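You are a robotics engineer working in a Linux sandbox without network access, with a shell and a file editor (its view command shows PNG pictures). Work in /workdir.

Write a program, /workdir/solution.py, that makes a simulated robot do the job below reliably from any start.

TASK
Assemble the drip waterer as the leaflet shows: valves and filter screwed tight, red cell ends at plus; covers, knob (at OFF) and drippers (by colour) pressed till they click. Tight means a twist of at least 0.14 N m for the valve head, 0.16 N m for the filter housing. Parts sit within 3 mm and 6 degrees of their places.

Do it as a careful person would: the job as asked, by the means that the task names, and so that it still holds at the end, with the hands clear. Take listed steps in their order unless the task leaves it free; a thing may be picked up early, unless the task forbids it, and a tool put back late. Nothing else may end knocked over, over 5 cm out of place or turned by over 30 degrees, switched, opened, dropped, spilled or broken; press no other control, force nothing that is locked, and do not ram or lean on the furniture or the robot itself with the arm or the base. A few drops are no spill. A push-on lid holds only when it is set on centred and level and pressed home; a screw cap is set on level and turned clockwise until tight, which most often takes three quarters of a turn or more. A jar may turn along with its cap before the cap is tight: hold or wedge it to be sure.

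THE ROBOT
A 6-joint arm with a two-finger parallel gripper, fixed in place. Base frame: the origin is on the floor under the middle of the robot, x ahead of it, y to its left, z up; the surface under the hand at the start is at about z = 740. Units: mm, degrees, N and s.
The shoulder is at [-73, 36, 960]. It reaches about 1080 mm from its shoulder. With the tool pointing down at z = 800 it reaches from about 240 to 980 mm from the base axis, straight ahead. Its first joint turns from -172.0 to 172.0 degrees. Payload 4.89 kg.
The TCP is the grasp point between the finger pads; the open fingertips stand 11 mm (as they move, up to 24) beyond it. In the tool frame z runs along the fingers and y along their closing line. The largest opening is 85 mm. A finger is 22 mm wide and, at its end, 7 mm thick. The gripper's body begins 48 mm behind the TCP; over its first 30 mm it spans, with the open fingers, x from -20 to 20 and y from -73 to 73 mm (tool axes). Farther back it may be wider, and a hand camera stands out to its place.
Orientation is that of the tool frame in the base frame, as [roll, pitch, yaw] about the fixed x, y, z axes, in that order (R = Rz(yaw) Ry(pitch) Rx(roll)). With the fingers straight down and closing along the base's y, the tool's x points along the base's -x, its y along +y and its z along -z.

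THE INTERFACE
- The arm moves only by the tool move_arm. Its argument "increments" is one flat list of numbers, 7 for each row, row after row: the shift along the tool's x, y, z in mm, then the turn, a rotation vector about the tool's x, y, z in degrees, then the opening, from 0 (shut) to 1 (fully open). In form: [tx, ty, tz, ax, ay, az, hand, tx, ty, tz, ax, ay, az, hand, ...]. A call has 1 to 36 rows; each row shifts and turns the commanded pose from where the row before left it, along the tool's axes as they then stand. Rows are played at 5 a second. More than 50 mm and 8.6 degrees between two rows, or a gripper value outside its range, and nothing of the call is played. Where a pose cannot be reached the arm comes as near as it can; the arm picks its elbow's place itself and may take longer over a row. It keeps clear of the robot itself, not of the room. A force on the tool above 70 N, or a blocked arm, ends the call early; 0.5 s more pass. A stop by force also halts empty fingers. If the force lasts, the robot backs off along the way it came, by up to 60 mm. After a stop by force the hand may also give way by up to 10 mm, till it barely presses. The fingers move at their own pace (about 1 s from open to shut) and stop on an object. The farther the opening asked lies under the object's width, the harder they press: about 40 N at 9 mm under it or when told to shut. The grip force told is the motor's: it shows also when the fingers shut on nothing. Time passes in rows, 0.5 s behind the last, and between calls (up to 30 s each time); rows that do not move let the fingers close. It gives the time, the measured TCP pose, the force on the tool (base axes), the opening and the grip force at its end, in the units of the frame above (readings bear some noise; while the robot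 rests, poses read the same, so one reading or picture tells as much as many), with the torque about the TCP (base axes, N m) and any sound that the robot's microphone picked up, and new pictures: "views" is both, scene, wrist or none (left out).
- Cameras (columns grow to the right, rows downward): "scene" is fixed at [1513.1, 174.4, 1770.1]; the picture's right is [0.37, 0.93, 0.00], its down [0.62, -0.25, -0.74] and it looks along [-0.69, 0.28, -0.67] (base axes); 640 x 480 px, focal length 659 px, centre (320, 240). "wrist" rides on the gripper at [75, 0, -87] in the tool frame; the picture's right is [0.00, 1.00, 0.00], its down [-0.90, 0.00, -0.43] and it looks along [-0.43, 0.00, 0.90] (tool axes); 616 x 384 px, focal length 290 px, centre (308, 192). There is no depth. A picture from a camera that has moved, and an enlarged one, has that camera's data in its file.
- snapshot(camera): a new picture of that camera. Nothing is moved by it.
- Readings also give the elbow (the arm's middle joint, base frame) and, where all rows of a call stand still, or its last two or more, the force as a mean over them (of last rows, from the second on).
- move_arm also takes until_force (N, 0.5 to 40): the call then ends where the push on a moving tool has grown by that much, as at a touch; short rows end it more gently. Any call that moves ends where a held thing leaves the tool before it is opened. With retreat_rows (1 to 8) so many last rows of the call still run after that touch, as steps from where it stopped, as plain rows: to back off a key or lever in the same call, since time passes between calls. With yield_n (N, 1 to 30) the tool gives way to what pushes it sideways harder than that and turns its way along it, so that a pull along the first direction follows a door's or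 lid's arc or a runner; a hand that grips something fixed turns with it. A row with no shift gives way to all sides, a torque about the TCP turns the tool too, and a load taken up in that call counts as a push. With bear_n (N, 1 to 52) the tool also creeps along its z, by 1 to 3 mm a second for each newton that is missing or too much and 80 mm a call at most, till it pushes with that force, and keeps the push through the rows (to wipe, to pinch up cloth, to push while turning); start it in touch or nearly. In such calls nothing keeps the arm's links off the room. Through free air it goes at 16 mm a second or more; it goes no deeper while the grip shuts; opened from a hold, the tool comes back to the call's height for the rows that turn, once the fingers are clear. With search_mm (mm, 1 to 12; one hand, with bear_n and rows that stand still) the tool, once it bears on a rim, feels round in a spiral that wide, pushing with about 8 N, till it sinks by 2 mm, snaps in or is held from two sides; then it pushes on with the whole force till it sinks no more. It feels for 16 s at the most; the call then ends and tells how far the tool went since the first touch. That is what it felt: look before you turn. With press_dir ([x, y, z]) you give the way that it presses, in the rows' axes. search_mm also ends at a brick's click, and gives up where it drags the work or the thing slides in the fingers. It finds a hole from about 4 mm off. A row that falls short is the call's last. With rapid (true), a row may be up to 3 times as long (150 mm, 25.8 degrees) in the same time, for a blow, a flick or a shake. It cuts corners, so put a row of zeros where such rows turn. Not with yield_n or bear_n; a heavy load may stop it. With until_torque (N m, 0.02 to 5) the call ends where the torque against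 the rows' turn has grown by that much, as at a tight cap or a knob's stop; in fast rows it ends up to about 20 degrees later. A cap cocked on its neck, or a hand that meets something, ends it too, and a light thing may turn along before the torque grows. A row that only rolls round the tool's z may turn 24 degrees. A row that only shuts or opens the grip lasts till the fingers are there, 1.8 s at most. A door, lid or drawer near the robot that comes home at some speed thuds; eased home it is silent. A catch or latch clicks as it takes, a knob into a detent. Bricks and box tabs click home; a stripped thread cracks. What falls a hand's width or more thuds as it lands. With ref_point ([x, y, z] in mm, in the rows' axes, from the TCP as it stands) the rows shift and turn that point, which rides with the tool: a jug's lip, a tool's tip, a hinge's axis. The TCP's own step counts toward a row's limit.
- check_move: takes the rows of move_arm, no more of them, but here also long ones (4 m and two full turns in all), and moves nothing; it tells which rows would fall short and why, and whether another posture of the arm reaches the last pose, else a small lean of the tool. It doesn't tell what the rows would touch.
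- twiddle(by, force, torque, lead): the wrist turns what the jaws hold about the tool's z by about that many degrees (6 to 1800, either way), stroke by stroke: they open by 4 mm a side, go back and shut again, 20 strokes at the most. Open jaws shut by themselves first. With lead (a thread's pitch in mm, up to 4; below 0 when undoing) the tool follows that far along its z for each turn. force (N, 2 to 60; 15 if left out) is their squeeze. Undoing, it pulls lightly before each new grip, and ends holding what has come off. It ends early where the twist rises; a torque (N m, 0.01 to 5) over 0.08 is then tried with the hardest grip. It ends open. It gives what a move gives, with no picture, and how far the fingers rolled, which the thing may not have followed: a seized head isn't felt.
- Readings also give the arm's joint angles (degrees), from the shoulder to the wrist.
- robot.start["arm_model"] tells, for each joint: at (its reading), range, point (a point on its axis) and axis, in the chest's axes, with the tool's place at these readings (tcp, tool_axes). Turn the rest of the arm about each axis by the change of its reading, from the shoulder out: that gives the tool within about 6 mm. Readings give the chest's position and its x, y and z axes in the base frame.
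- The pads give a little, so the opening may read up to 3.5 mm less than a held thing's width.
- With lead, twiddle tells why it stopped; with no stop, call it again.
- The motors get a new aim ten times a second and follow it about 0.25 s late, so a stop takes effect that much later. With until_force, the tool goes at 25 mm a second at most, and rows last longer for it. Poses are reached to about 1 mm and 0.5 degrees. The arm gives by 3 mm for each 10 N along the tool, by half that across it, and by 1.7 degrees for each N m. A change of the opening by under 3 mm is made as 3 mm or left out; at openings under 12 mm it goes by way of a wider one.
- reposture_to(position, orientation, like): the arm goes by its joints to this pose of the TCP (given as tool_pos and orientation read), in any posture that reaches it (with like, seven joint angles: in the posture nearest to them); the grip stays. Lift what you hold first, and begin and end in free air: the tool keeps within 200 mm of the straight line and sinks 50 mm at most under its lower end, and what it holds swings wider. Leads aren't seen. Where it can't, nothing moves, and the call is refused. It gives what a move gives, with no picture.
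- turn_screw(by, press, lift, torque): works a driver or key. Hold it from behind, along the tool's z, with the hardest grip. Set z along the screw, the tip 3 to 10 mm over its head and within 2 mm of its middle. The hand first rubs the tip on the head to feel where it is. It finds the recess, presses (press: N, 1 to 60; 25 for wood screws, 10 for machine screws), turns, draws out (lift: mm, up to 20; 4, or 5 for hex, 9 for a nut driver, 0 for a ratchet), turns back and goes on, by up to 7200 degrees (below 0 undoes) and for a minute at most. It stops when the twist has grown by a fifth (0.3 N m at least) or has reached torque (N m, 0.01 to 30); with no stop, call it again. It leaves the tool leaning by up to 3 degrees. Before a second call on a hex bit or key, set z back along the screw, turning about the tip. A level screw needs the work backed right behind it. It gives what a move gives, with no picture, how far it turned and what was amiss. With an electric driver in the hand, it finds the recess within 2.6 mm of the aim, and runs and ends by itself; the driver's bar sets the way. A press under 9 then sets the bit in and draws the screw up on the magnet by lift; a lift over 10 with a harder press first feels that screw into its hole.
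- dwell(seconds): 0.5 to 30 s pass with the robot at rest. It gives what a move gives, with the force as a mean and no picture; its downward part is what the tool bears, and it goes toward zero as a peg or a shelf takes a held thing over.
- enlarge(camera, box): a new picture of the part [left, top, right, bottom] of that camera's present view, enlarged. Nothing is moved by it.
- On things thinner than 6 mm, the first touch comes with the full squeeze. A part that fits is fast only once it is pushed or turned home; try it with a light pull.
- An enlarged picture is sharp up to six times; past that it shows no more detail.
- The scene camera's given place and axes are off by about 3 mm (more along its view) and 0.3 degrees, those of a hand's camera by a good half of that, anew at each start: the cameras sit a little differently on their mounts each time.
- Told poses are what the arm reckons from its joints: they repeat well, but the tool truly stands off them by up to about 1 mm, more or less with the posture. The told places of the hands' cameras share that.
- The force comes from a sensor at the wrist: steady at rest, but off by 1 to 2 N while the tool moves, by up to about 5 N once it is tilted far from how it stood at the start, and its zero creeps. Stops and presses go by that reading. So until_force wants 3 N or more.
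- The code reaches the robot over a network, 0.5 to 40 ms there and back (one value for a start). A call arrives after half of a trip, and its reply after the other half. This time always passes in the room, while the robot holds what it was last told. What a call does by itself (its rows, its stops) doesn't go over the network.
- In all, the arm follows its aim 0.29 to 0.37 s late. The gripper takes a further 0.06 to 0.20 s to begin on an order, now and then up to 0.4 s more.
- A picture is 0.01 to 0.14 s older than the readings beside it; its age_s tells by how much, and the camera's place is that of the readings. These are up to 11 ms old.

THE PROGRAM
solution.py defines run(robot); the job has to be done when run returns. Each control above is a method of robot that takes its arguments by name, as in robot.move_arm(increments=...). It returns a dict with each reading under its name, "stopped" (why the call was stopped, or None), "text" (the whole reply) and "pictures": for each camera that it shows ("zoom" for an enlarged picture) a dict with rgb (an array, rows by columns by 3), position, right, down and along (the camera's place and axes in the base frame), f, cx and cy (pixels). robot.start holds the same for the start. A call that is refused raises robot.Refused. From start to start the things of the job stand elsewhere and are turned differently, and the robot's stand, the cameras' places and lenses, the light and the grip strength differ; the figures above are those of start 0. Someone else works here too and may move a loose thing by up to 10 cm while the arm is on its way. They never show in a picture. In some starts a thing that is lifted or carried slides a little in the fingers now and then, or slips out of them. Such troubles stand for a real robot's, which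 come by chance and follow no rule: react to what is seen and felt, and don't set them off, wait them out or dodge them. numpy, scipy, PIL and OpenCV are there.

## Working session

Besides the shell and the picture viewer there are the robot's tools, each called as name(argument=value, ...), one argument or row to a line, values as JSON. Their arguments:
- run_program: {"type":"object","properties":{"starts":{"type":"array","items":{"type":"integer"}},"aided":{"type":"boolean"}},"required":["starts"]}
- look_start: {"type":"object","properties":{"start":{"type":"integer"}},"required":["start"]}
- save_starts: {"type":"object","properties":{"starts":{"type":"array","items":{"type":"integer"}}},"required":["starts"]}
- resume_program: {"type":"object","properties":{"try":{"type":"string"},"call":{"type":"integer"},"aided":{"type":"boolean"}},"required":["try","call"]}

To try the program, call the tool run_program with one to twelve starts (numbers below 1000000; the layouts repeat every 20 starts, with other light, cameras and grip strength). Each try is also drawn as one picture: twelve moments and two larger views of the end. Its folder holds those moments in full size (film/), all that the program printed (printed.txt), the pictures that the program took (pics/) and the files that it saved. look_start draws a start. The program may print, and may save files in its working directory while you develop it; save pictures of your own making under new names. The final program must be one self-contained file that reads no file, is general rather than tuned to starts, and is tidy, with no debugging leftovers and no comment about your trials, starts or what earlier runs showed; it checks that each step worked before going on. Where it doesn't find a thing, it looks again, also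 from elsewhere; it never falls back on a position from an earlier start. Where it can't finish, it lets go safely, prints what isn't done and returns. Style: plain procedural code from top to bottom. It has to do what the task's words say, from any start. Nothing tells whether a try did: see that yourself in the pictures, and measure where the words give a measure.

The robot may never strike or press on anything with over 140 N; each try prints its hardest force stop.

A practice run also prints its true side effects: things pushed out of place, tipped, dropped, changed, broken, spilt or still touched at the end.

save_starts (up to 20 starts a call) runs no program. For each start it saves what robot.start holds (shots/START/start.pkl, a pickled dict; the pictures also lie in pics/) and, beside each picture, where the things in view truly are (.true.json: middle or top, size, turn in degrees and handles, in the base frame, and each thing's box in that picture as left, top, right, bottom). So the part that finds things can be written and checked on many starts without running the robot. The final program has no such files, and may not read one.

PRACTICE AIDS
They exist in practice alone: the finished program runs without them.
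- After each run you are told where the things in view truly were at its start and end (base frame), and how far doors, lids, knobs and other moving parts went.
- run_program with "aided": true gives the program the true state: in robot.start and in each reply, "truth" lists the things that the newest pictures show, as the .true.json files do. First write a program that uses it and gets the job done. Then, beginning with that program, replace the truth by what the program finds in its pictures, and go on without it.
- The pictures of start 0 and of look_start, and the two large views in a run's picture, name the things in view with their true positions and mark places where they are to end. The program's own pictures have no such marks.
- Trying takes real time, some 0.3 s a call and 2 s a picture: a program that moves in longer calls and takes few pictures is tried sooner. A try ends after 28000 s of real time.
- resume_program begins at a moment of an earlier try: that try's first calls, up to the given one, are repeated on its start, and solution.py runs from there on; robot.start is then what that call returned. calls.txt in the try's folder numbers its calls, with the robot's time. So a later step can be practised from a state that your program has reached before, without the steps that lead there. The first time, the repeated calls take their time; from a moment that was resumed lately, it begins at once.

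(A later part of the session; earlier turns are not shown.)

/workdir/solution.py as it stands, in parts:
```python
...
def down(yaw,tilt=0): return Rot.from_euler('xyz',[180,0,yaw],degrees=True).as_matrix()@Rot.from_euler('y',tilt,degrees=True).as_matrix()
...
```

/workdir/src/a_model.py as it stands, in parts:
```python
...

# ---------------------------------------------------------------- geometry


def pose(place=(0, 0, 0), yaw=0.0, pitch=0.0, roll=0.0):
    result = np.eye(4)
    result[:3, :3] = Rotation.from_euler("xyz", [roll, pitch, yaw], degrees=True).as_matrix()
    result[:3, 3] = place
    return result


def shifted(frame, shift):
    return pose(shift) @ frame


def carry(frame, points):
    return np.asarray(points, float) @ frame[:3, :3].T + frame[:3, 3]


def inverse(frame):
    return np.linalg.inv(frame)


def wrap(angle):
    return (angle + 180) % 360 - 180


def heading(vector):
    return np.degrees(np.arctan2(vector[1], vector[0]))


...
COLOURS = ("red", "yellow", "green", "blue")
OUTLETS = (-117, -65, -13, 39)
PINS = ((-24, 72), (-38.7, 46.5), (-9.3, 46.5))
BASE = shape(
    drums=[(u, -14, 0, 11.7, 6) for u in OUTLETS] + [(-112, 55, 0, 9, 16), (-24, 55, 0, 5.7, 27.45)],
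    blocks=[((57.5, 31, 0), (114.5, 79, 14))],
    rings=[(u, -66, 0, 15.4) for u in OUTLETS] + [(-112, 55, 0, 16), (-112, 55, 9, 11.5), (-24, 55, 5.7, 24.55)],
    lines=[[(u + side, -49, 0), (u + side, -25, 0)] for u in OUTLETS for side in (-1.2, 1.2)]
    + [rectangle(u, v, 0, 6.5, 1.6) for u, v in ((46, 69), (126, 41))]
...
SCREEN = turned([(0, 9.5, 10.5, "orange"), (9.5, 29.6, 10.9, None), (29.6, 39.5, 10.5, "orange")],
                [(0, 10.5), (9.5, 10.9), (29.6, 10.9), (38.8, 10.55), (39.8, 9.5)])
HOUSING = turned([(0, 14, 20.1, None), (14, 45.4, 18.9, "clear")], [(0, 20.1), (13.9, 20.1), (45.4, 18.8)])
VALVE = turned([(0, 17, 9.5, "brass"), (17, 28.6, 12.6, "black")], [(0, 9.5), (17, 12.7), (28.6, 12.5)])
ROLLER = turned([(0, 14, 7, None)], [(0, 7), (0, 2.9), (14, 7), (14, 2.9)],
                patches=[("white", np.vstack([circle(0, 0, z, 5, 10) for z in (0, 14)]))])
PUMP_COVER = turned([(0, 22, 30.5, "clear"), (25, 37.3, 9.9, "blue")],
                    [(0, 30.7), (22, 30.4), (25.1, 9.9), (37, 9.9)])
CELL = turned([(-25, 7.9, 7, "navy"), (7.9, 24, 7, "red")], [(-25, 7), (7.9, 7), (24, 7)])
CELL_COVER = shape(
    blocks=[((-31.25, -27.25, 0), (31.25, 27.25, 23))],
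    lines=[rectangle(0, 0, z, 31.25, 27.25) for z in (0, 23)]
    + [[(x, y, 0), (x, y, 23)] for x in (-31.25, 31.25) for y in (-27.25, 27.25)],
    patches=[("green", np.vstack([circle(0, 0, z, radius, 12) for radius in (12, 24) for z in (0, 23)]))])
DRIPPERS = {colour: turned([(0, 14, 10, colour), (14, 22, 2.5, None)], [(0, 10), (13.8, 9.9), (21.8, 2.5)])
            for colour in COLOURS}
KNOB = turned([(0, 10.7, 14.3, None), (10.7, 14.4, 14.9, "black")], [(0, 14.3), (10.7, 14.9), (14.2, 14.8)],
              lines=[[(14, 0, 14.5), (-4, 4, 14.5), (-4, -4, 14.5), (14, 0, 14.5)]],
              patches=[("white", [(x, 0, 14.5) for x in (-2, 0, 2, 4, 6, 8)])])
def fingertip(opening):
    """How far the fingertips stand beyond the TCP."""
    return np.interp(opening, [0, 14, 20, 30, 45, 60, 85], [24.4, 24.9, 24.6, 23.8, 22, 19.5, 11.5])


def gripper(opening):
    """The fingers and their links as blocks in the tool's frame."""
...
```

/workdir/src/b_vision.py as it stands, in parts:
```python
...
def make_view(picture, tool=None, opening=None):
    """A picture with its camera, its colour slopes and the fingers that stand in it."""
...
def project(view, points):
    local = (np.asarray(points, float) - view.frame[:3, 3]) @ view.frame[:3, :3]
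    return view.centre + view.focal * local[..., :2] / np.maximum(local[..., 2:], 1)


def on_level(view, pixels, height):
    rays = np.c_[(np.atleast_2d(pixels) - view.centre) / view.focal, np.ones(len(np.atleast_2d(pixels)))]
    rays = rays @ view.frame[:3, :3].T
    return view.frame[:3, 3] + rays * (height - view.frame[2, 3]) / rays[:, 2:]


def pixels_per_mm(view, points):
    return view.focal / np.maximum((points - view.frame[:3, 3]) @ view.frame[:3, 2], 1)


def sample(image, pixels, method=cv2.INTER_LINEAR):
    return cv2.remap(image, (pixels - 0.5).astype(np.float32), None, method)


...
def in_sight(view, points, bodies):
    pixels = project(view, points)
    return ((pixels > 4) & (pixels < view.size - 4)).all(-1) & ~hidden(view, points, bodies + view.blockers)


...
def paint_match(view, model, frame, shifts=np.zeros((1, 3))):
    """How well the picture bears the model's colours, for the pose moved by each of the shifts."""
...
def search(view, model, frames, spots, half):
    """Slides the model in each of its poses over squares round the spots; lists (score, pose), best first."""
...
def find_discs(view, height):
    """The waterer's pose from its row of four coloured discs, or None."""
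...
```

View /tmp/a.png

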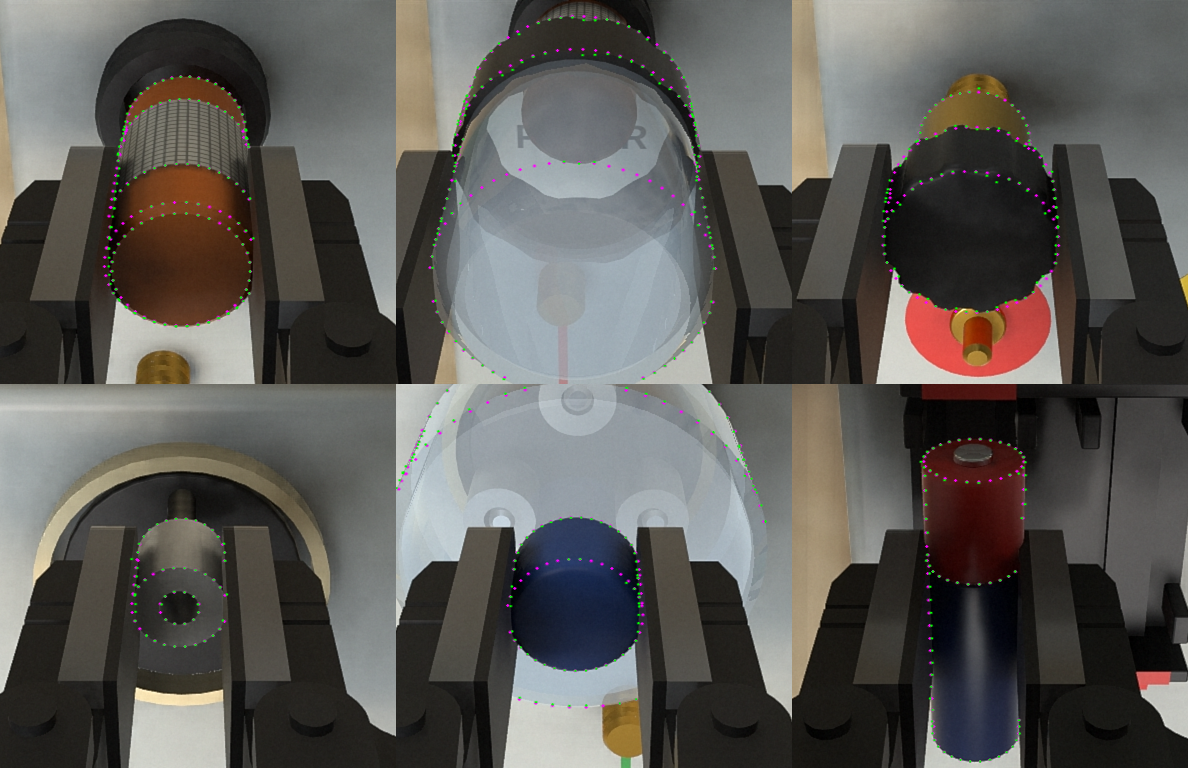

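```bash
cd /workdir; cat > src/c_motion.py <<'E'

# ------------------------------------------------------------------ motion


class Setback(Exception):
    """A step did not go as planned."""


def note(bot, reply):
    roll, pitch, yaw = reply["orientation"]
    bot.tool = pose(reply["tool_pos"], yaw, pitch, roll)
    bot.width, bot.reply = reply["width"], reply
    return reply


def hand_pose(bot, place, yaw):
    """The tool pointing down, given in the waterer's frame."""
    return bot.base @ pose(place, yaw, roll=180)


def wrist_turn(frame):
    """The tool's yaw, counted so that going from one value to another keeps the wrist off its stops."""
    middle = heading(frame[:3, 3]) + 170
    return middle + wrap(heading(frame[:3, 1]) + 90 - middle)


def between(start, end, share):
    turn = wrist_turn(end) - wrist_turn(start)
    lean = Rotation.from_matrix((pose(yaw=-turn) @ end)[:3, :3] @ start[:3, :3].T).as_rotvec()
    frame = pose(start[:3, 3] + share * (end[:3, 3] - start[:3, 3]), share * turn)
    frame[:3, :3] = frame[:3, :3] @ Rotation.from_rotvec(share * lean).as_matrix() @ start[:3, :3]
    return frame


def rows_through(frames, opening):
    rows = []
    for start, end in zip(frames, frames[1:]):
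        step = inverse(start) @ end
        rows += [*step[:3, 3], *Rotation.from_matrix(step[:3, :3]).as_rotvec(degrees=True), opening / 85]
    return [float(number) for number in rows]


def move(bot, *goals, stride=35.0, rest=0, **options):
    """Goes through the goals in straight lines; returns why it stopped early, or None."""
    frames = [bot.aim]
    for goal in goals:
        start = frames[-1]
        angle = abs(wrist_turn(goal) - wrist_turn(start))
        angle += np.degrees(np.arccos(np.clip((start[:3, 2] @ goal[:3, 2]), -1, 1))) + \
            2 * np.degrees(abs(np.arccos(-start[2, 2].clip(-1, 1)) - np.arccos(-goal[2, 2].clip(-1, 1))))
        count = int(np.ceil(max(np.linalg.norm(goal[:3, 3] - start[:3, 3]) / stride, angle / 8, 1)))
        frames += [between(start, goal, (k + 1) / count) for k in range(count)]
    frames += [frames[-1]] * rest
    for first in range(0, len(frames) - 1, 36):
        reply = note(bot, bot.robot.move_arm(increments=rows_through(frames[first:first + 37], bot.opening), **options))
        if reply["stopped"]:
            bot.aim = bot.tool
            return reply["stopped"]
    bot.aim = between(frames[-1], bot.tool, 0.6)
    return None


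def go(bot, *goals, **options):
    """A move through free air, which has to arrive with the load still in the hand."""
    stopped = move(bot, *goals, **options)
    if bot.load and bot.width < bot.load.part.width - 5:
        raise Setback("it left the fingers")
    if stopped:
        raise Setback(stopped)


def set_hand(bot, opening):
    bot.opening = min(opening, 85)
    note(bot, bot.robot.move_arm(increments=[0] * 6 + [bot.opening / 85]))


def at_height(frame, height):
    return shifted(frame, (0, 0, height - frame[2, 3]))


def travel(bot, goal, **options):
    """Up, across and down, with the fingers and their load above everything on the table."""
    below = fingertip(0) if bot.load is None else max(fingertip(0), bot.load.held[2, 3] + bot.load.part.belly)
    height = bot.base[2, 3] + HEADROOM + below
    goals = [goal]
    if np.linalg.norm(goal[:2, 3] - bot.aim[:2, 3]) > 3 or abs(wrist_turn(goal) - wrist_turn(bot.aim)) > 5:
        if bot.aim[2, 3] < height - 1:
            goals.insert(0, at_height(bot.aim, height))
        if goal[2, 3] < height - 1:
            goals.insert(-1, at_height(goal, height))
    go(bot, *goals, **options)


def line_up(bot, goal):
    """Comes down to the goal, once more from just above it if the joints stopped short."""
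    for _ in range(3):
        go(bot, goal, stride=10, rest=1)
        if np.linalg.norm(bot.tool[:2, 3] - goal[:2, 3]) < 0.35:
            break
        go(bot, shifted(goal, (0, 0, 5)))


def lower(bot, distance, force, stride=1.5):
    """Goes straight down till the push has grown by that force; tells whether it did."""
    return bool(move(bot, shifted(bot.aim, (0, 0, -distance)), stride=stride, until_force=force))


def look(bot, point=None, radius=None):
    """A picture from the hand: the whole view, or enlarged to that radius round a point."""
    if point is None:
        picture = bot.robot.snapshot(camera="wrist")["pictures"]["wrist"]
    else:
        lens = Record(frame=bot.tool @ bot.mount @ bot.lens_error, focal=bot.lens.focal, centre=bot.lens.centre)
        zoom = np.clip(bot.lens.size[1] / (2 * radius * pixels_per_mm(lens, point)), 1.2, 5)
        half = bot.lens.size / (2 * zoom)
        middle = np.clip(project(lens, point), half, bot.lens.size - half)
        box = [int(number) for number in np.r_[middle - half, middle + half]]
        picture = bot.robot.enlarge(camera="wrist", box=box)["pictures"]["zoom"]
    view = make_view(picture)
    view.frame, view.gains = view.told @ bot.lens_error, bot.gains
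    view.tool = view.told @ inverse(bot.mount)
    view.blockers = [(gripper(bot.width), view.tool)]
    return view

E
cat > src/d_base.py <<'E'

# ------------------------------------------------------------- the waterer


def nudged(frame, numbers):
    """The pose shifted by (x, y, z) and turned about the vertical through its origin."""
    return pose(frame[:3, 3] + numbers[:3], numbers[3]) @ shifted(frame, -frame[:3, 3])


def spot_base(bot):
    """A first guess of the waterer's pose: from the start's pictures, else from a sweep above the table."""
    height = TABLE_HEIGHT - TABLE
    for picture in bot.robot.start["pictures"].values():
        guess = find_discs(make_view(picture), height)
        if guess is not None:
            return guess
    bearing = heading(bot.tool[:3, 3])
    for reach in (600, 450):
        for side in (-25, 0, -50, 25, -75, 50):
            go(bot, pose(yaw=bearing + side) @ pose((reach, 0, bot.aim[2, 3]), 180, roll=180), rest=2)
            guess = find_discs(look(bot), height)
            if guess is not None:
                return guess
    raise Setback("the waterer is nowhere in sight")


def match_base(bot, view, half):
    """Slides and turns the waterer's model over the view; returns its pose, or None."""
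    view.blockers = view.blockers[:1]
    frames = [pose(yaw=heading(bot.base[:3, 0]) + turn) for turn in np.arange(-half / 3, half / 3 + 0.1, 1)]
    hits = search(view, BASE, frames, [bot.base[:3, 3]], half)
    if not hits:
        return None
    base = hits[0][1]
    view.blockers = view.blockers + [(model, base @ seat) for model, seat in bot.fitted]
    numbers, support = fit(lambda x: [(view, BASE, nudged(base, x))], np.zeros(4),
                           [3, 3, 0.3 if bot.calibrated else 5, 2], [4, 2.5, 1.5, 1, 0.7])
    trace("match_base", hits[0][0], numbers, support)  #DEV
    return nudged(base, numbers) if support[0] > 0.55 else None


def find_base(bot):
    """Looks at the waterer from above and takes its pose from that picture."""
    for u, v, height, yaw in ((0, -10, 160, 90), (0, 20, 250, 90), (60, -20, 220, 0), (-60, -20, 220, 180)):
        travel(bot, hand_pose(bot, (u, v, height), yaw), rest=2)
        view = look(bot)
        base = match_base(bot, view, 15)
        if base is None:
            guess = find_discs(view, bot.base[2, 3])
            if guess is not None:
                bot.base = guess
                base = match_base(bot, view, 15)
        if base is not None:
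            bot.base = base
            return view
    raise Setback("the waterer is not where it was seen")


def calibrate(bot):
    """Finds how the hand's camera sits on its mount, and with it the waterer's exact pose."""
    views = [find_base(bot)]
    bare = carry(bot.base, [[(u, v, 0) for u in range(-130, 131, 10) for v in (5, 12)]])
    grey = np.median(sample(views[0].rgb, project(views[0], bare))[0], axis=0)
    bot.gains = (grey.mean() / grey).astype(np.float32)
    for place, yaw in (((-10, 0, 110), 0), ((-30, 0, 95), 90), ((-10, 0, 110), 180), ((40, 0, 95), 90)):
        travel(bot, hand_pose(bot, place, yaw), rest=2)
        views.append(look(bot))
    set_hand(bot, 0)
    travel(bot, hand_pose(bot, (70, 5, fingertip(0) + 14), 90))
    if not lower(bot, 28, 5):
        raise Setback("the waterer's plate was not felt")
    base = at_height(bot.base, bot.tool[2, 3] - fingertip(0))
    go(bot, shifted(bot.aim, (0, 0, 30)))

    def arrange(numbers):
        bot.base, bot.lens_error = nudged(base, numbers), pose(numbers[4:7], *numbers[7:])
        for view in views:
            view.frame = view.told @ bot.lens_error
        return [(view, BASE, bot.base) for view in views]

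    numbers, support = fit(arrange, np.zeros(10), [5, 5, 0.01, 2, 3, 3, 4, 0.3, 0.3, 0.3], [7, 5, 3, 2, 1.2, 0.8, 0.7])
    trace("calibrate", numbers, np.array(support), bot.base[:3, 3], heading(bot.base[:3, 0]))  #DEV
    if min(support) < 0.6:
        raise Setback("the views of the waterer do not agree")
    bot.calibrated = True


def base_here(bot):
    """The waterer's pose as seen from where the hand is now; None if it has been moved."""
    view = look(bot)
    view.blockers += [(model, bot.base @ seat) for model, seat in bot.fitted]
    if bot.load:
        view.blockers.append((bot.load.part.model, view.tool @ bot.load.held))
    numbers, support = fit(lambda x: [(view, BASE, nudged(bot.base, x))], np.zeros(4),
                           [0.4, 0.4, 0.3, 0.1], [2, 1.2, 0.8, 0.7])
    trace("base_here", numbers, support)  #DEV
    if support[0] < 0.5 or np.linalg.norm(numbers[:3]) > 2.5:
        return None
    return nudged(bot.base, numbers)

E
cat > src/e_parts.py <<'E'

# --------------------------------------------------------- finding a part


def floor_at(bot, place):
    """The heights of the surfaces that a part at this place may rest on."""
    u, v, _ = carry(inverse(bot.base), place)
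    return bot.base[2, 3] + np.array([0.0] if abs(u + 2) < 145 and abs(v - 2) < 90 else [TRAY, TABLE])


def is_free(bot, place):
    """Whether a part seen here is a loose one: neither fitted already nor a drawing on the leaflet."""
    local = carry(inverse(bot.base), place)
    fitted = any(np.linalg.norm(local[:2] - seat[:2, 3]) < 7 and model is bot.wanted for model, seat in bot.fitted)
    return not fitted and not (abs(local[0]) < 210 and local[1] > 135)


def settle(views, part, frame, drop, reaches):
    """Fits a resting part to the views; returns its pose and how well it agrees with the last of them."""
    numbers, support = fit(lambda x: [(view, part.model, nudged(frame, x)) for view in views], np.zeros(4),
                           [3, 3, drop, 6], reaches)
    frame = nudged(frame, numbers)
    return frame, support[-1], paint_match(views[-1], part.model, frame)[0]


def candidates(bot, view, part):
    """The likeliest places of the part in a wide view."""
    under = on_level(view, view.centre, bot.base[2, 3] + TRAY)[0]
    spots = np.array([under + (x, y, 0) for x in range(-270, 271, 45) for y in range(-270, 271, 45)])
    spots[:, 2] = [floor_at(bot, spot).mean() for spot in spots]
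    rays = spots - view.frame[:3, 3]
    steep = np.linalg.norm(rays[:, :2], axis=1) < -1.2 * rays[:, 2]
    inside = (abs(project(view, spots) - view.size / 2) < view.size / 2 + 25).all(1)
    places = []
    for score, frame in search(view, part.model, part.rests, spots[steep & inside], 22.5)[:60]:
        if score > 0.1 and len(places) < 8 and is_free(bot, frame[:3, 3]) \
                and all(np.linalg.norm(frame[:3, 3] - other[:3, 3]) > 10 for other in places):
            places.append(frame)
    rated = [settle([view], part, frame, 2, [2.5, 1.5, 1]) for frame in places]
    rated.sort(key=lambda entry: -entry[1] * entry[2])
    trace("candidates", *[np.r_[carry(inverse(bot.base), f[:3, 3]).round(), s, p] for f, s, p in rated[:5]])  #DEV
    return [frame for frame, support, paint in rated[:3] if support > 0.25 and support * paint > 0.14]


def recognise(bot, view, part, place, half):
    """The part's pose in a close view, near that place; None if it is not there."""
    place = np.r_[place[:2], floor_at(bot, place).mean()]
    rated = [settle([view], part, frame, 1.5, [2.5, 1.5, 1, 0.7])
             for _, frame in search(view, part.model, part.rests, [place], half)[:3]]
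    if not rated:
        return None
    frame, support, paint = max(rated, key=lambda entry: entry[1] * entry[2])
    trace("recognise", carry(inverse(bot.base), frame[:3, 3]), support, paint)  #DEV
    return frame if support > 0.42 and paint > 0.45 and is_free(bot, frame[:3, 3]) else None


def find(bot, part):
    """Looks for a loose part, first on its tray, then all round; returns its pose and a view from above it."""
    bot.wanted = part.model
    set_hand(bot, 85)
    own, other = 285 * part.side, -285 * part.side
    for u, v in ((own, 60), (own, -90), (0, 40), (0, -110), (other, 60), (other, -90), (own * 1.5, 40), (own, 20)):
        move(bot, at_height(bot.aim, max(bot.aim[2, 3], bot.base[2, 3] + HEADROOM + 25)),
             hand_pose(bot, (u, v, 175), 90), rest=2)
        for guess in candidates(bot, look(bot), part):
            u, v, _ = carry(inverse(bot.base), guess[:3, 3])
            travel(bot, hand_pose(bot, (u, v - 45, HEADROOM + 26), 90), rest=2)
            view = look(bot, guess[:3, 3] + (0, 0, 12), part.radius + 36)
            frame = recognise(bot, view, part, guess[:3, 3], 15)
            if frame is not None:
                return frame, view
    raise Setback("it is nowhere in sight")


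# ---------------------------------------------------------- taking a part


def clutter(view, part, frame, yaw):
    """How much there is to be seen where the open fingers would come down."""
    gap = part.width / 2
    ground = pose(carry(frame, part.foot) + (0, 0, 5), yaw)
    spots = np.array([(x, side * y, 0) for x in range(-13, 14, 2) for y in np.arange(gap + 3, gap + 32, 1.5)
                      for side in (-1, 1)])
    weights = np.where(abs(spots[:, 1]) < gap + 18, 1, 0.3)
    spots = carry(ground, spots)
    seen = in_sight(view, spots, [(part.model, frame)])
    edges = np.linalg.norm(sample(view.maps["edges"], project(view, spots)[None])[0], axis=1)
    return np.average(np.where(seen, edges, 0.05), weights=weights)


def grip_yaw(bot, view, part, frame, seat, shunned):
    """The tool's yaw for the grip: with room for the fingers, and for the wrist both here and at the seat."""
    turn = heading(bot.base[:3, 0])
    across = heading(frame[:3, 1]) - 90 - turn
    if part.symmetry == "round":
        yaws = np.arange(15, 181, 15)
    elif part.symmetry == "pointer":
        swing = wrap(heading(seat[:3, 1]) - 90 - across)
        yaws = [yaw for yaw in np.arange(-30, 211, 15) if -30 <= yaw + swing <= 210]
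    else:
        yaws = [(across + 20) % 180 - 20]
    costs = [clutter(view, part, frame, turn + yaw) + abs(yaw - 90) / 4000
             + sum(abs(wrap(2 * (yaw - other))) < 70 for other in shunned) for yaw in yaws]
    trace("yaw", yaws[np.argmin(costs)], min(costs), max(costs))  #DEV
    return yaws[np.argmin(costs)]


def grip_pose(bot, part, frame, yaw):
    place = carry(frame, part.foot) + (0, 0, part.grip + fingertip(part.width))
    return pose(place, heading(bot.base[:3, 0]) + yaw, roll=180)


def pick(bot, part, seat, shunned):
    """Finds a part, takes it and lifts it."""
    frame, above = find(bot, part)
    yaw = grip_yaw(bot, above, part, frame, seat, shunned)
    rise = part.height - part.grip + 10
    bot.opening = part.width + 14
    travel(bot, shifted(grip_pose(bot, part, frame, yaw), (0, 0, rise)), rest=2)
    view = look(bot, carry(frame, part.foot) + (0, 0, part.height / 2), part.radius + 10)
    closer, support, paint = settle([above, view], part, frame, 3, [3, 2, 1.2, 0.8, 0.6])
    trace("closer", carry(inverse(bot.base), closer[:3, 3]), support, paint)  #DEV
    if support < 0.4 or paint < 0.3 or np.linalg.norm(closer[:2, 3] - frame[:2, 3]) > 2.5:
        raise Setback("it is no longer where it was seen")
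    frame = closer
    if part.symmetry in ("box", "rod"):
        yaw += wrap(2 * (heading(frame[:3, 1]) - 90 - heading(bot.base[:3, 0]) - yaw)) / 2
    goal = grip_pose(bot, part, frame, yaw)
    line_up(bot, shifted(goal, (0, 0, rise - 7)))
    if move(bot, goal, stride=5, until_force=8):
        shunned.append(yaw)
        raise Setback("the fingers met something")
    set_hand(bot, 0)
    trace("grip", bot.width, bot.tool[:3, 3] - goal[:3, 3])  #DEV
    if abs(bot.width - part.width) > 3.5:
        set_hand(bot, part.width + 14)
        raise Setback("the grip missed")
    held = inverse(bot.tool) @ frame
    held[1, 3] = 0
    facing = heading(held[:3, 1]) + 90
    if part.symmetry != "pointer":
        facing = 0 if part.symmetry == "round" else 180 * round(facing / 180)
    held = pose(held[:3, 3], facing, roll=180) @ part.stance
    bot.load = Record(part=part, held=held, source=bot.tool)
    go(bot, shifted(bot.aim, (0, 0, 12)), stride=8)
    look_in_hand(bot)  #DEV


def look_in_hand(bot):
    """Measures how the load sits between the fingers."""
    part, held = bot.load.part, bot.load.held
    view = look(bot, carry(bot.tool, carry(held, part.foot) - (0, 0, part.height / 2)), part.radius + 10)
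    pivot = pose((0, 0, 18))

    def sitting(numbers):
        return pivot @ pose(numbers[:3], 0, numbers[3]) @ inverse(pivot) @ held @ pose(yaw=numbers[4])

    numbers, support = fit(lambda x: [(view, part.model, view.tool @ sitting(x))], np.zeros(5),
                           [1, 0.2, 0.7, 2, 5 if part.symmetry == "pointer" else 0.001], [2, 1.2, 0.8, 0.6])
    trace("in hand", numbers, support, held[:3, 3])  #DEV
    result = sitting(numbers)
    if abs(numbers[3]) < 2.5:
        upright = sitting(numbers * (1, 1, 1, 0, 1))
        result = shifted(upright, carry(result, part.foot) - carry(upright, part.foot))
    return result

E
cat > src/f_job.py <<'E'

# --------------------------------------------------------- fitting a part


def seat_pose(bot, base, seat):
    """The tool's pose with the load at home in its seat."""
    part, held = bot.load.part, bot.load.held
    turns = {"round": [90], "box": [0, 180]}.get(part.symmetry, [0])
    poses = [base @ seat @ pose(yaw=turn) @ inverse(held) for turn in turns]
    return min(poses, key=lambda frame: abs(wrist_turn(frame) - wrist_turn(hand_pose(bot, seat[:3, 3], 80))))


def hover(bot, seat):
    """Brings the load over its seat and lines it up by sight; returns the tool's pose for home."""
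    part = bot.load.part
    for _ in range(3):
        travel(bot, shifted(seat_pose(bot, bot.base, seat), (0, 0, part.clearance + 10)), stride=25, rest=2)
        base = base_here(bot)
        if base is not None:
            break
        find_base(bot)
    else:
        raise Setback("the waterer is not where it was seen")
    bot.load.held = look_in_hand(bot)
    return seat_pose(bot, base, seat)


def short_of(bot, home):
    return bot.tool[2, 3] - home[2, 3]


def clicked(bot):
    return "heard" in bot.reply["text"]


def screw_tight(bot, part):
    for _ in range(3):
        reply = note(bot, bot.robot.twiddle(by=1500, force=20, torque=part.torque, lead=part.lead))
        bot.aim, bot.opening, bot.load = bot.tool, bot.width, None
        trace("twiddle", reply["stopped"])  #DEV
        if "rose to the torque" in reply["text"]:
            return
    raise Setback("it does not get tight")


def set_in(bot, seat):
    """Sets the load into its seat, screws or presses it home and lets go."""
    part = bot.load.part
    home = hover(bot, seat)
    line_up(bot, shifted(home, (0, 0, part.clearance + 2)))
    if part.clearance > 30:
        lower(bot, 28, 5, stride=5)
    lower(bot, short_of(bot, home) + 2, 5)
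    trace("touch", short_of(bot, home), bot.tool[:2, 3] - home[:2, 3], bot.reply["contact_force"], bot.reply["moment"], clicked(bot))  #DEV
    if short_of(bot, home) > part.catch:
        raise Setback("it does not go in")
    if part.torque:
        screw_tight(bot, part)
    elif part.pressed:
        for force in (12, 15, 15):
            if clicked(bot):
                break
            lower(bot, 14, force, stride=1)
            trace("press", short_of(bot, home), bot.reply["contact_force"], bot.reply["moment"], clicked(bot))  #DEV
        go(bot, at_height(bot.aim, bot.tool[2, 3] + 0.3))
    bot.load = None
    set_hand(bot, part.width + 8)
    go(bot, shifted(bot.aim, (0, 0, part.height - part.grip + 12)), stride=15)


def is_seated(bot, part, seat):
    """Whether a picture shows the part at home."""
    frame = bot.base @ seat
    yaw = 90 if part.symmetry != "rod" else heading(bot.base[:3, 0].T @ np.c_[bot.aim[:3, 0], -bot.aim[:3, 1]])
    bot.opening = 85
    travel(bot, at_height(hand_pose(bot, seat[:3, 3], 90), bot.base[2, 3] + HEADROOM + 25), rest=2)
    view = look(bot, carry(frame, part.foot) + (0, 0, part.height / 2), part.radius + 12)
    numbers, support = fit(lambda x: [(view, part.model, nudged(frame, x))], np.zeros(4), [0.4, 0.4, 4, 5],
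                           [3, 2, 1.2, 0.8, 0.6])
    trace("seated", numbers, support, paint_match(view, part.model, nudged(frame, numbers)))  #DEV
    return True


def let_go(bot):
    """Puts a load back where it came from and lifts the hand clear."""
    load, stuck = bot.load, False
    if load and abs(bot.width - load.part.width) < 5:
        try:
            travel(bot, shifted(load.source, (0, 0, 10)), stride=25)
            lower(bot, 14, 5, stride=3)
        except Setback:
            pass
        set_hand(bot, load.part.width + 14)
    bot.load = None
    move(bot, at_height(bot.aim, max(bot.aim[2, 3], bot.base[2, 3] + HEADROOM + 25)))


def install(bot, part, seat):
    shunned = []
    for _ in range(3):
        try:
            pick(bot, part, seat, shunned)
            set_in(bot, seat)
            if is_seated(bot, part, seat):
                bot.fitted.append((part.model, seat))
                return True
        except Setback as trouble:
            print(f"{part.name}: {trouble}")
            let_go(bot)
    return False


def leaflet():
    """The steps in their order, each a part and its seat in the waterer's frame."""
    def kind(name, model, side, height, radius, width, grip, clearance, catch, symmetry="round", **more):
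        stance = pose(pitch=90) if symmetry == "rod" else pose()
        foot, belly = ((7, 0, 0), 7) if symmetry == "rod" else ((0, 0, 0), 0)
        turns = {"round": [0], "pointer": range(0, 360, 20), "box": range(0, 180, 6), "rod": range(0, 360, 10)}
        rests = [pose((0, 0, belly), turn) @ stance for turn in turns[symmetry]]
        return Record(**{"torque": 0, "pressed": False, **locals(), **more})

    screen = kind("filter screen", SCREEN, -1, 40, 22, 21.5, 22, 9, 2)
    housing = kind("filter housing", HOUSING, -1, 49, 30, 37.5, 24, 40, 8, torque=0.2, lead=2)
    valve = kind("valve head", VALVE, -1, 28.6, 17, 26, 16, 12, 7, torque=0.18, lead=1.5)
    roller = kind("pump roller", ROLLER, 1, 14, 10, 14, 5.5, 14.5, 2)
    pump_cover = kind("pump cover", PUMP_COVER, 1, 37.3, 34, 20, 27.5, 17.5, 4, pressed=True)
    cell = kind("cell", CELL, 1, 14, 26, 14, 4, 11.5, 7.5, "rod", pressed=True)
    cell_cover = kind("cell cover", CELL_COVER, 1, 23, 40, 54.5, 9, 17, 8, "box", pressed=True)
    knob = kind("knob", KNOB, 1, 14.5, 17, 29.5, 4.5, 9.5, 7.5, "pointer", pressed=True)
    steps = [(screen, pose((-112, 55, 0))), (housing, pose((-112, 55, 0)))]
    steps += [(valve, pose((u, -14, 0))) for u in OUTLETS]
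    steps += [(roller, pose((u, v, 2.7))) for u, v in PINS] + [(pump_cover, pose((-24, 55, 0)))]
    steps += [(cell, pose((86, 69, 10), 0, 90)), (cell, pose((86, 41, 10), 180, 90)), (cell_cover, pose((86, 55, 0)))]
    for u, colour in zip(OUTLETS, COLOURS):
        steps.append((kind(colour + " dripper", DRIPPERS[colour], -1, 22, 14, 20, 5, 11, 8, pressed=True), pose((u, -66, 0))))
    return steps + [(knob, pose((104, -44, 0), 90))]


def run(robot):
    bot = Record(robot=robot, opening=85, load=None, fitted=[], calibrated=False, lens_error=pose(),
                 gains=np.ones(3, np.float32), lens=make_view(robot.start["pictures"]["wrist"]))
    note(bot, robot.start)
    bot.aim, bot.mount = bot.tool, inverse(bot.tool) @ bot.lens.told
    DEV["bot"] = bot  #DEV
    steps = leaflet()
    steps = [steps[k] for k in DEV.get("only", range(len(steps)))]  #DEV
    try:
        high = max(bot.tool[2, 3], TABLE_HEIGHT + LEAFLET_ROOM)
        go(bot, at_height(bot.aim, high))
        bot.base = spot_base(bot)
        go(bot, at_height(hand_pose(bot, (0, 40, 0), 90), TABLE_HEIGHT + LEAFLET_ROOM))
        calibrate(bot)
        while steps:
            trace("==", steps[0][0].name)  #DEV
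            if not install(bot, *steps[0]):
                break
            steps.pop(0)
        go(bot, shifted(bot.aim, (0, 0, 60)))
    except Setback as trouble:
        print(trouble)
    print("Not done: " + ", ".join(part.name for part, _ in steps) if steps else "The waterer is assembled.")
E
python3 - <<'E'
s=open('/workdir/src/a_model.py').read()
s=s.replace('''# ---------------------------------------------------------------- geometry
''','''TABLE_HEIGHT = 740      # roughly, in the robot's frame
LEAFLET_ROOM = 320      # a TCP this high over the table clears the leaflet
TABLE, TRAY = -30.2, -26.2  # the table and the trays' floors, from the waterer's plate
HEADROOM = 60           # whatever travels this high over the plate clears all parts

# ---------------------------------------------------------------- geometry
''')
open('/workdir/src/a_model.py','w').write(s)
E
cat > dev/harness.py <<'E'


# ---- development harness
import pickle
DEV = {}
def trace(*a):
    np.set_printoptions(precision=2, suppress=True, linewidth=200)
    f=lambda x: round(float(x),2) if isinstance(x,(float,np.floating)) else (np.array(x) if isinstance(x,list) else x)
    DEV.setdefault('log',[]).append(' '.join(str(x) for x in [DEV.get('n',0),*[f(x) for x in a]]))
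    if DEV.get('echo'): print(DEV['log'][-1])
class Rec:
    def __init__(s,r): s.r=r;s.start=r.start;s.Refused=r.Refused;s.log=[]
    def __getattr__(s,n):
        def f(**k):
            DEV['n']=DEV.get('n',0)+1
            r=getattr(s.r,n)(**k);q=dict(r)
            q['pictures']={c:{a:b for a,b in p.items() if a!='rgb'} for c,p in r.get('pictures',{}).items()}
            s.log.append((n,k,q))
            if 'heard' in r['text'] or r['stopped'] and 'as much as was asked' not in r['stopped']:
                trace('  >>',r.get('clock'),r.get('width'),[l for l in r['text'].split('\n') if 'heard' in l],(r['stopped'] or '')[:90])
            return r
        return f
_run=run
def run(robot):
    DEV.clear();DEV.update(OPTS);R=Rec(robot)
    try: _run(R)
    finally:
        pickle.dump((robot.start,R.log,OPTS),open('rec.pkl','wb'));open('trace.txt','w').write('\n'.join(DEV.get('log',[]))+'\n')
E
cat > dev/build.py <<'E'
import sys,glob,re
src=''.join(open(f).read() for f in sorted(glob.glob('/workdir/src/*.py')))
if len(sys.argv)>1 and sys.argv[1]=='final':
    src=''.join(l for l in src.splitlines(True) if '#DEV' not in l)
else:
    src+=open('/workdir/dev/harness.py').read()+'OPTS=%s\n'%(sys.argv[1] if len(sys.argv)>1 else '{}')
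open('/workdir/solution.py','w').write(src)
E
python3 dev/build.py "{'only':[10,11,12,13,14,17]}"; python3 -c "
import solution as s
for p,t in s.leaflet(): print(p.name,end=', ')"
```

```text
filter screen, filter housing, valve head, valve head, valve head, valve head, pump roller, pump roller, pump roller, pump cover, cell, cell, cell cover, red dripper, yellow dripper, green dripper, blue dripper, knob, 
```

run_program(
  starts=[7,9],
)

```text
start 7: the program ran to its end; ended at 124 s after 74 calls; force stops 0; side effects: drip waterer leaflet is still touched; picture: runs/010_start7/film.png
truly, at the start (base frame, mm): waterer base middle [599.0, 490.0, 764.0], turned 133.0 degrees; filter screen middle [781.0, 187.0, 764.0], turned 135.0 degrees; pump roller middle [443.0, 648.0, 751.0], turned 135.0 degrees; pump roller middle [408.0, 684.0, 751.0], turned 135.0 degrees; pump roller middle [373.0, 719.0, 751.0], turned 135.0 degrees; waterer cell middle [515.0, 817.0, 747.0], turned 45.0 degrees; waterer cell middle [467.0, 707.0, 751.0], turned 135.0 degrees; valve head middle [735.0, 325.0, 758.0], turned 135.0 degrees; dripper middle [827.0, 325.0, 755.0], turned 135.0 degrees; valve head middle [781.0, 279.0, 758.0], turned 135.0 degrees; dripper middle [824.0, 414.0, 755.0], turned 135.0 degrees; valve head middle [827.0, 233.0, 758.0], turned 135.0 degrees; dripper middle [873.0, 279.0, 755.0], turned 135.0 degrees; valve head middle [689.0, 279.0, 758.0], turned 135.0 degrees; dripper middle [781.0, 371.0, 755.0], turned 135.0 degrees; filter housing middle [735.0, 233.0, 768.0], turned 135.0 degrees
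truly, at the end (base frame, mm): waterer base middle [599.0, 490.0, 764.0], turned 133.0 degrees; filter screen middle [783.0, 188.0, 764.0], turned 135.0 degrees; pump roller middle [450.0, 664.0, 751.0], turned 139.0 degrees; pump roller middle [412.0, 697.0, 751.0], turned 139.0 degrees; pump roller middle [375.0, 730.0, 751.0], turned 139.0 degrees; waterer cell middle [521.0, 825.0, 747.0], turned 49.0 degrees; waterer cell middle [491.0, 509.0, 784.0], turned 133.0 degrees; valve head middle [738.0, 326.0, 758.0], turned 135.0 degrees; dripper middle [829.0, 326.0, 755.0], turned 135.0 degrees; valve head middle [783.0, 280.0, 758.0], turned 135.0 degrees; dripper middle [826.0, 414.0, 755.0], turned 135.0 degrees; valve head middle [829.0, 234.0, 758.0], turned 135.0 degrees; dripper middle [875.0, 279.0, 755.0], turned 135.0 degrees; valve head middle [691.0, 281.0, 758.0], turned 135.0 degrees; dripper middle [784.0, 372.0, 755.0], turned 135.0 degrees; filter housing middle [737.0, 234.0, 768.0], turned 135.0 degrees
cell: stopped in row 10: the arm was blocked (upper arm on something outside); the commanded pose is now the measured one
cell: stopped in row 8: the arm was blocked (upper arm on something outside); the commanded pose is now the measured one
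cell: stopped in row 4: the arm was blocked (forearm on something outside); the commanded pose is now the measured one
Not done: cell, cell cover, red dripper, yellow dripper, knob

start 9: the program ran to its end; ended at 208 s after 130 calls; force stops 0; side effects: none; picture: runs/010_start9/film.png
truly, at the start (base frame, mm): waterer base middle [552.0, 404.0, 764.0], turned 136.0 degrees; filter screen middle [753.0, 84.0, 764.0], turned 135.0 degrees; pump roller middle [408.0, 542.0, 751.0], turned 135.0 degrees; pump roller middle [373.0, 578.0, 751.0], turned 135.0 degrees; pump roller middle [337.0, 613.0, 751.0], turned 135.0 degrees; waterer cell middle [467.0, 636.0, 751.0], turned 135.0 degrees; waterer cell middle [431.0, 601.0, 751.0], turned 135.0 degrees; valve head middle [706.0, 222.0, 758.0], turned 135.0 degrees; dripper middle [798.0, 223.0, 755.0], turned 135.0 degrees; valve head middle [753.0, 176.0, 758.0], turned 135.0 degrees; dripper middle [794.0, 311.0, 755.0], turned 135.0 degrees; valve head middle [799.0, 131.0, 758.0], turned 135.0 degrees; dripper middle [845.0, 177.0, 755.0], turned 135.0 degrees; valve head middle [661.0, 176.0, 758.0], turned 135.0 degrees; dripper middle [752.0, 268.0, 755.0], turned 135.0 degrees; filter housing middle [707.0, 130.0, 768.0], turned 135.0 degrees
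truly, at the end (base frame, mm): waterer base middle [552.0, 404.0, 764.0], turned 136.0 degrees; filter screen middle [753.0, 84.0, 764.0], turned 135.0 degrees; pump roller middle [409.0, 543.0, 751.0], turned 135.0 degrees; pump roller middle [374.0, 579.0, 751.0], turned 135.0 degrees; pump roller middle [338.0, 614.0, 751.0], turned 135.0 degrees; waterer cell middle [459.0, 440.0, 786.0], turned -42.0 degrees; waterer cell middle [442.0, 418.0, 782.0], turned 135.0 degrees; valve head middle [706.0, 222.0, 758.0], turned 135.0 degrees; dripper middle [798.0, 223.0, 755.0], turned 135.0 degrees; valve head middle [753.0, 176.0, 758.0], turned 135.0 degrees; dripper middle [794.0, 311.0, 755.0], turned 135.0 degrees; valve head middle [799.0, 131.0, 758.0], turned 135.0 degrees; dripper middle [845.0, 177.0, 755.0], turned 135.0 degrees; valve head middle [661.0, 176.0, 758.0], turned 135.0 degrees; dripper middle [752.0, 268.0, 755.0], turned 135.0 degrees; filter housing middle [707.0, 130.0, 768.0], turned 135.0 degrees
cell: it does not go in
cell: it does not go in
cell: it left the fingers
Not done: cell, cell cover, red dripper, yellow dripper, knob
```

```bash
cd /workdir; cut -c1-200 runs/010_start7/trace.txt; echo; cut -c1-200 runs/010_start9/trace.txt | grep -v "cand\|recog\|yaw"
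```

```text
4 match_base 0.62 [ 0.36  0.63 -4.25 -0.15] [0.94]
16 calibrate [-3.55 -0.54 -0.   -0.09  1.67 -1.91 -3.83  0.16  0.02 -0.12] [0.96 0.82 0.98 0.96 0.96] [598.56 492.67 769.  ] 132.92
16 == cell
19 candidates [246.   -51.   -22.     0.57   0.81] [ 294.   -168.    -22.      0.83    0.51] [ 296.  -203.   -21.     0.4    1. ] [ 285.   -202.    -21.      0.4     0.95] [ 293.   -158.    -22.      
21 recognise [247.01 -49.21 -20.73] 0.84 0.65
21 yaw 2.11 0.12 0.12
23 closer [246.94 -49.   -19.35] 0.98 0.84
26 grip 14.0 [-0.29 -0.18  0.05]
28 in hand [ 0.13 -0.14  0.28 -0.23  0.  ] [0.98] [-0.07  0.   21.95]
30 base_here [ 0.   -0.57  0.03 -0.  ] [0.98]
31 in hand [ 0.16 -0.12  0.19  0.01  0.  ] [0.94] [-0.07  0.   21.95]
38 touch 6.33 [0.78 0.08] [ 0.3 -0.4  0.3] [ 0.12 -0.01  0.  ] False
39 press 3.33 [0.6 0.  0.2] [0.06 0.04 0.08] False
40 press 3.23 [ 0.5 -0.6  0.8] [0.13 0.07 0.08] False
41 press 3.23 [ 1.1 -0.5  0.7] [0.14 0.13 0.09] False
46 seated [ 0.65 -0.59  2.86 -0.01] [0.81] [0.66]
46 == cell
49 candidates [ 292.   -203.    -21.      0.67    0.89] [81.   68.    8.    0.55  0.95] [ 294.   -168.    -21.      0.71    0.53] [ 293.   -157.    -22.      0.76    0.48] [ 117. -179.  -21.    0.    
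51 recognise [ 294.66 -190.05  -21.72] 0.44 0.29
53 recognise [85.8  66.56  7.55] 0.64 0.77
54   >> 91.8 85.2 [] stopped in row 10: the arm was blocked (upper arm on something outside); the commanded pos
58 candidates [80.   68.    8.    0.54  0.98] [ 288.   -202.    -21.      0.43    0.99] [ 293.   -167.    -22.      0.76    0.51] [ 115. -181.  -21.    0.    0.] [ 100. -167.  -21.    0.    0.]
60 recognise [85.91 67.53  7.52] 0.66 0.8
61   >> 106.0 85.2 [] stopped in row 8: the arm was blocked (upper arm on something outside); the commanded pose
65 candidates [ 301.   -203.    -21.      0.43    1.  ] [ 293.   -168.    -22.      0.75    0.55] [80.   71.    7.    0.31  0.8 ] [ 116. -181.  -21.    0.    0.] [ 136. -142.  -21.    0.    0.]
67 recognise [ 294.93 -189.93  -21.57] 0.44 0.29
69 recognise [ 294.11 -158.44  -21.73] 0.8 0.68
69 yaw 91.86 0.13 0.13
71 closer [ 293.98 -159.5   -23.98] 0.89 0.62
72   >> 121.6 28.0 [] stopped in row 4: the arm was blocked (forearm on something outside); the commanded pose i

4 match_base 0.76 [ 0.42 -0.54  1.06 -0.  ] [0.97]
16 calibrate [ 1.64  0.35  0.   -0.1  -0.7  -0.42  2.14  0.06 -0.06 -0.21] [0.98 0.97 0.98 0.97 0.98] [551.29 407.63 769.7 ] 135.49
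16 == cell
23 closer [222.08 -53.85 -19.33] 0.94 0.86
31 grip 14.0 [-0.17 -0.02  0.33]
33 in hand [-0.51  0.2   0.03  0.09  0.  ] [0.93] [-0.15  0.   22.23]
35 base_here [ 0.2  -0.21 -0.28 -0.02] [0.96]
36 in hand [-0.48  0.21  0.01  0.17  0.  ] [0.91] [-0.15  0.   22.23]
43 touch 6.44 [ 0.18 -0.11] [ 0.5 -0.3  0.5] [0.08 0.04 0.01] False
44 press 3.54 [ 0.8 -0.2  0.8] [0.04 0.03 0.  ] False
45 press 3.04 [ 0.1 -0.2  0.9] [0.   0.03 0.05] False
46 press 2.44 [ 0.8  0.  -0.3] [0.02 0.04 0.03] False
51 seated [ 0.15 -0.01  2.15 -0.34] [0.88] [0.67]
51 == cell
58 closer [ 221.67 -104.03  -19.15] 0.93 0.86
66 grip 14.0 [0.26 0.08 0.25]
68 in hand [-0.55  0.17  0.01  0.04  0.  ] [0.86] [-0.03  0.   22.15]
70 base_here [-0.07 -0.39 -0.01 -0.01] [0.99]
71 in hand [0.54 0.08 0.38 1.31 0.  ] [0.71] [-0.03  0.   22.15]
78 touch 12.37 [0.04 0.19] [ 0.2 -0.7  0.7] [0.11 0.04 0.02] False
89 closer [ 221.34 -104.38  -19.69] 0.94 0.83
97 grip 14.0 [-0.12  0.77 -0.21]
99 in hand [-0.37  0.18  0.06  0.26  0.  ] [0.91] [-0.56  0.   21.69]
101 base_here [-0.06 -0.56 -0.   -0.01] [0.99]
102 in hand [-0.32  0.15  0.07  0.25  0.  ] [0.87] [-0.56  0.   21.69]
109 touch 10.33 [-0.95  0.44] [ 0.  -1.   0.3] [ 0.13 -0.01  0.01] False
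120 closer [ 221.2  -105.73  -19.35] 0.94 0.82
125 grip 14.0 [0.13 0.09 0.15]
127 in hand [-0.54  0.18 -0.01 -0.12  0.  ] [0.91] [-0.09  0.   22.05]
128   >> 206.5 0.0 [] stopped in row 30: the held thing left the tool; the commanded pose is now the measured on
```

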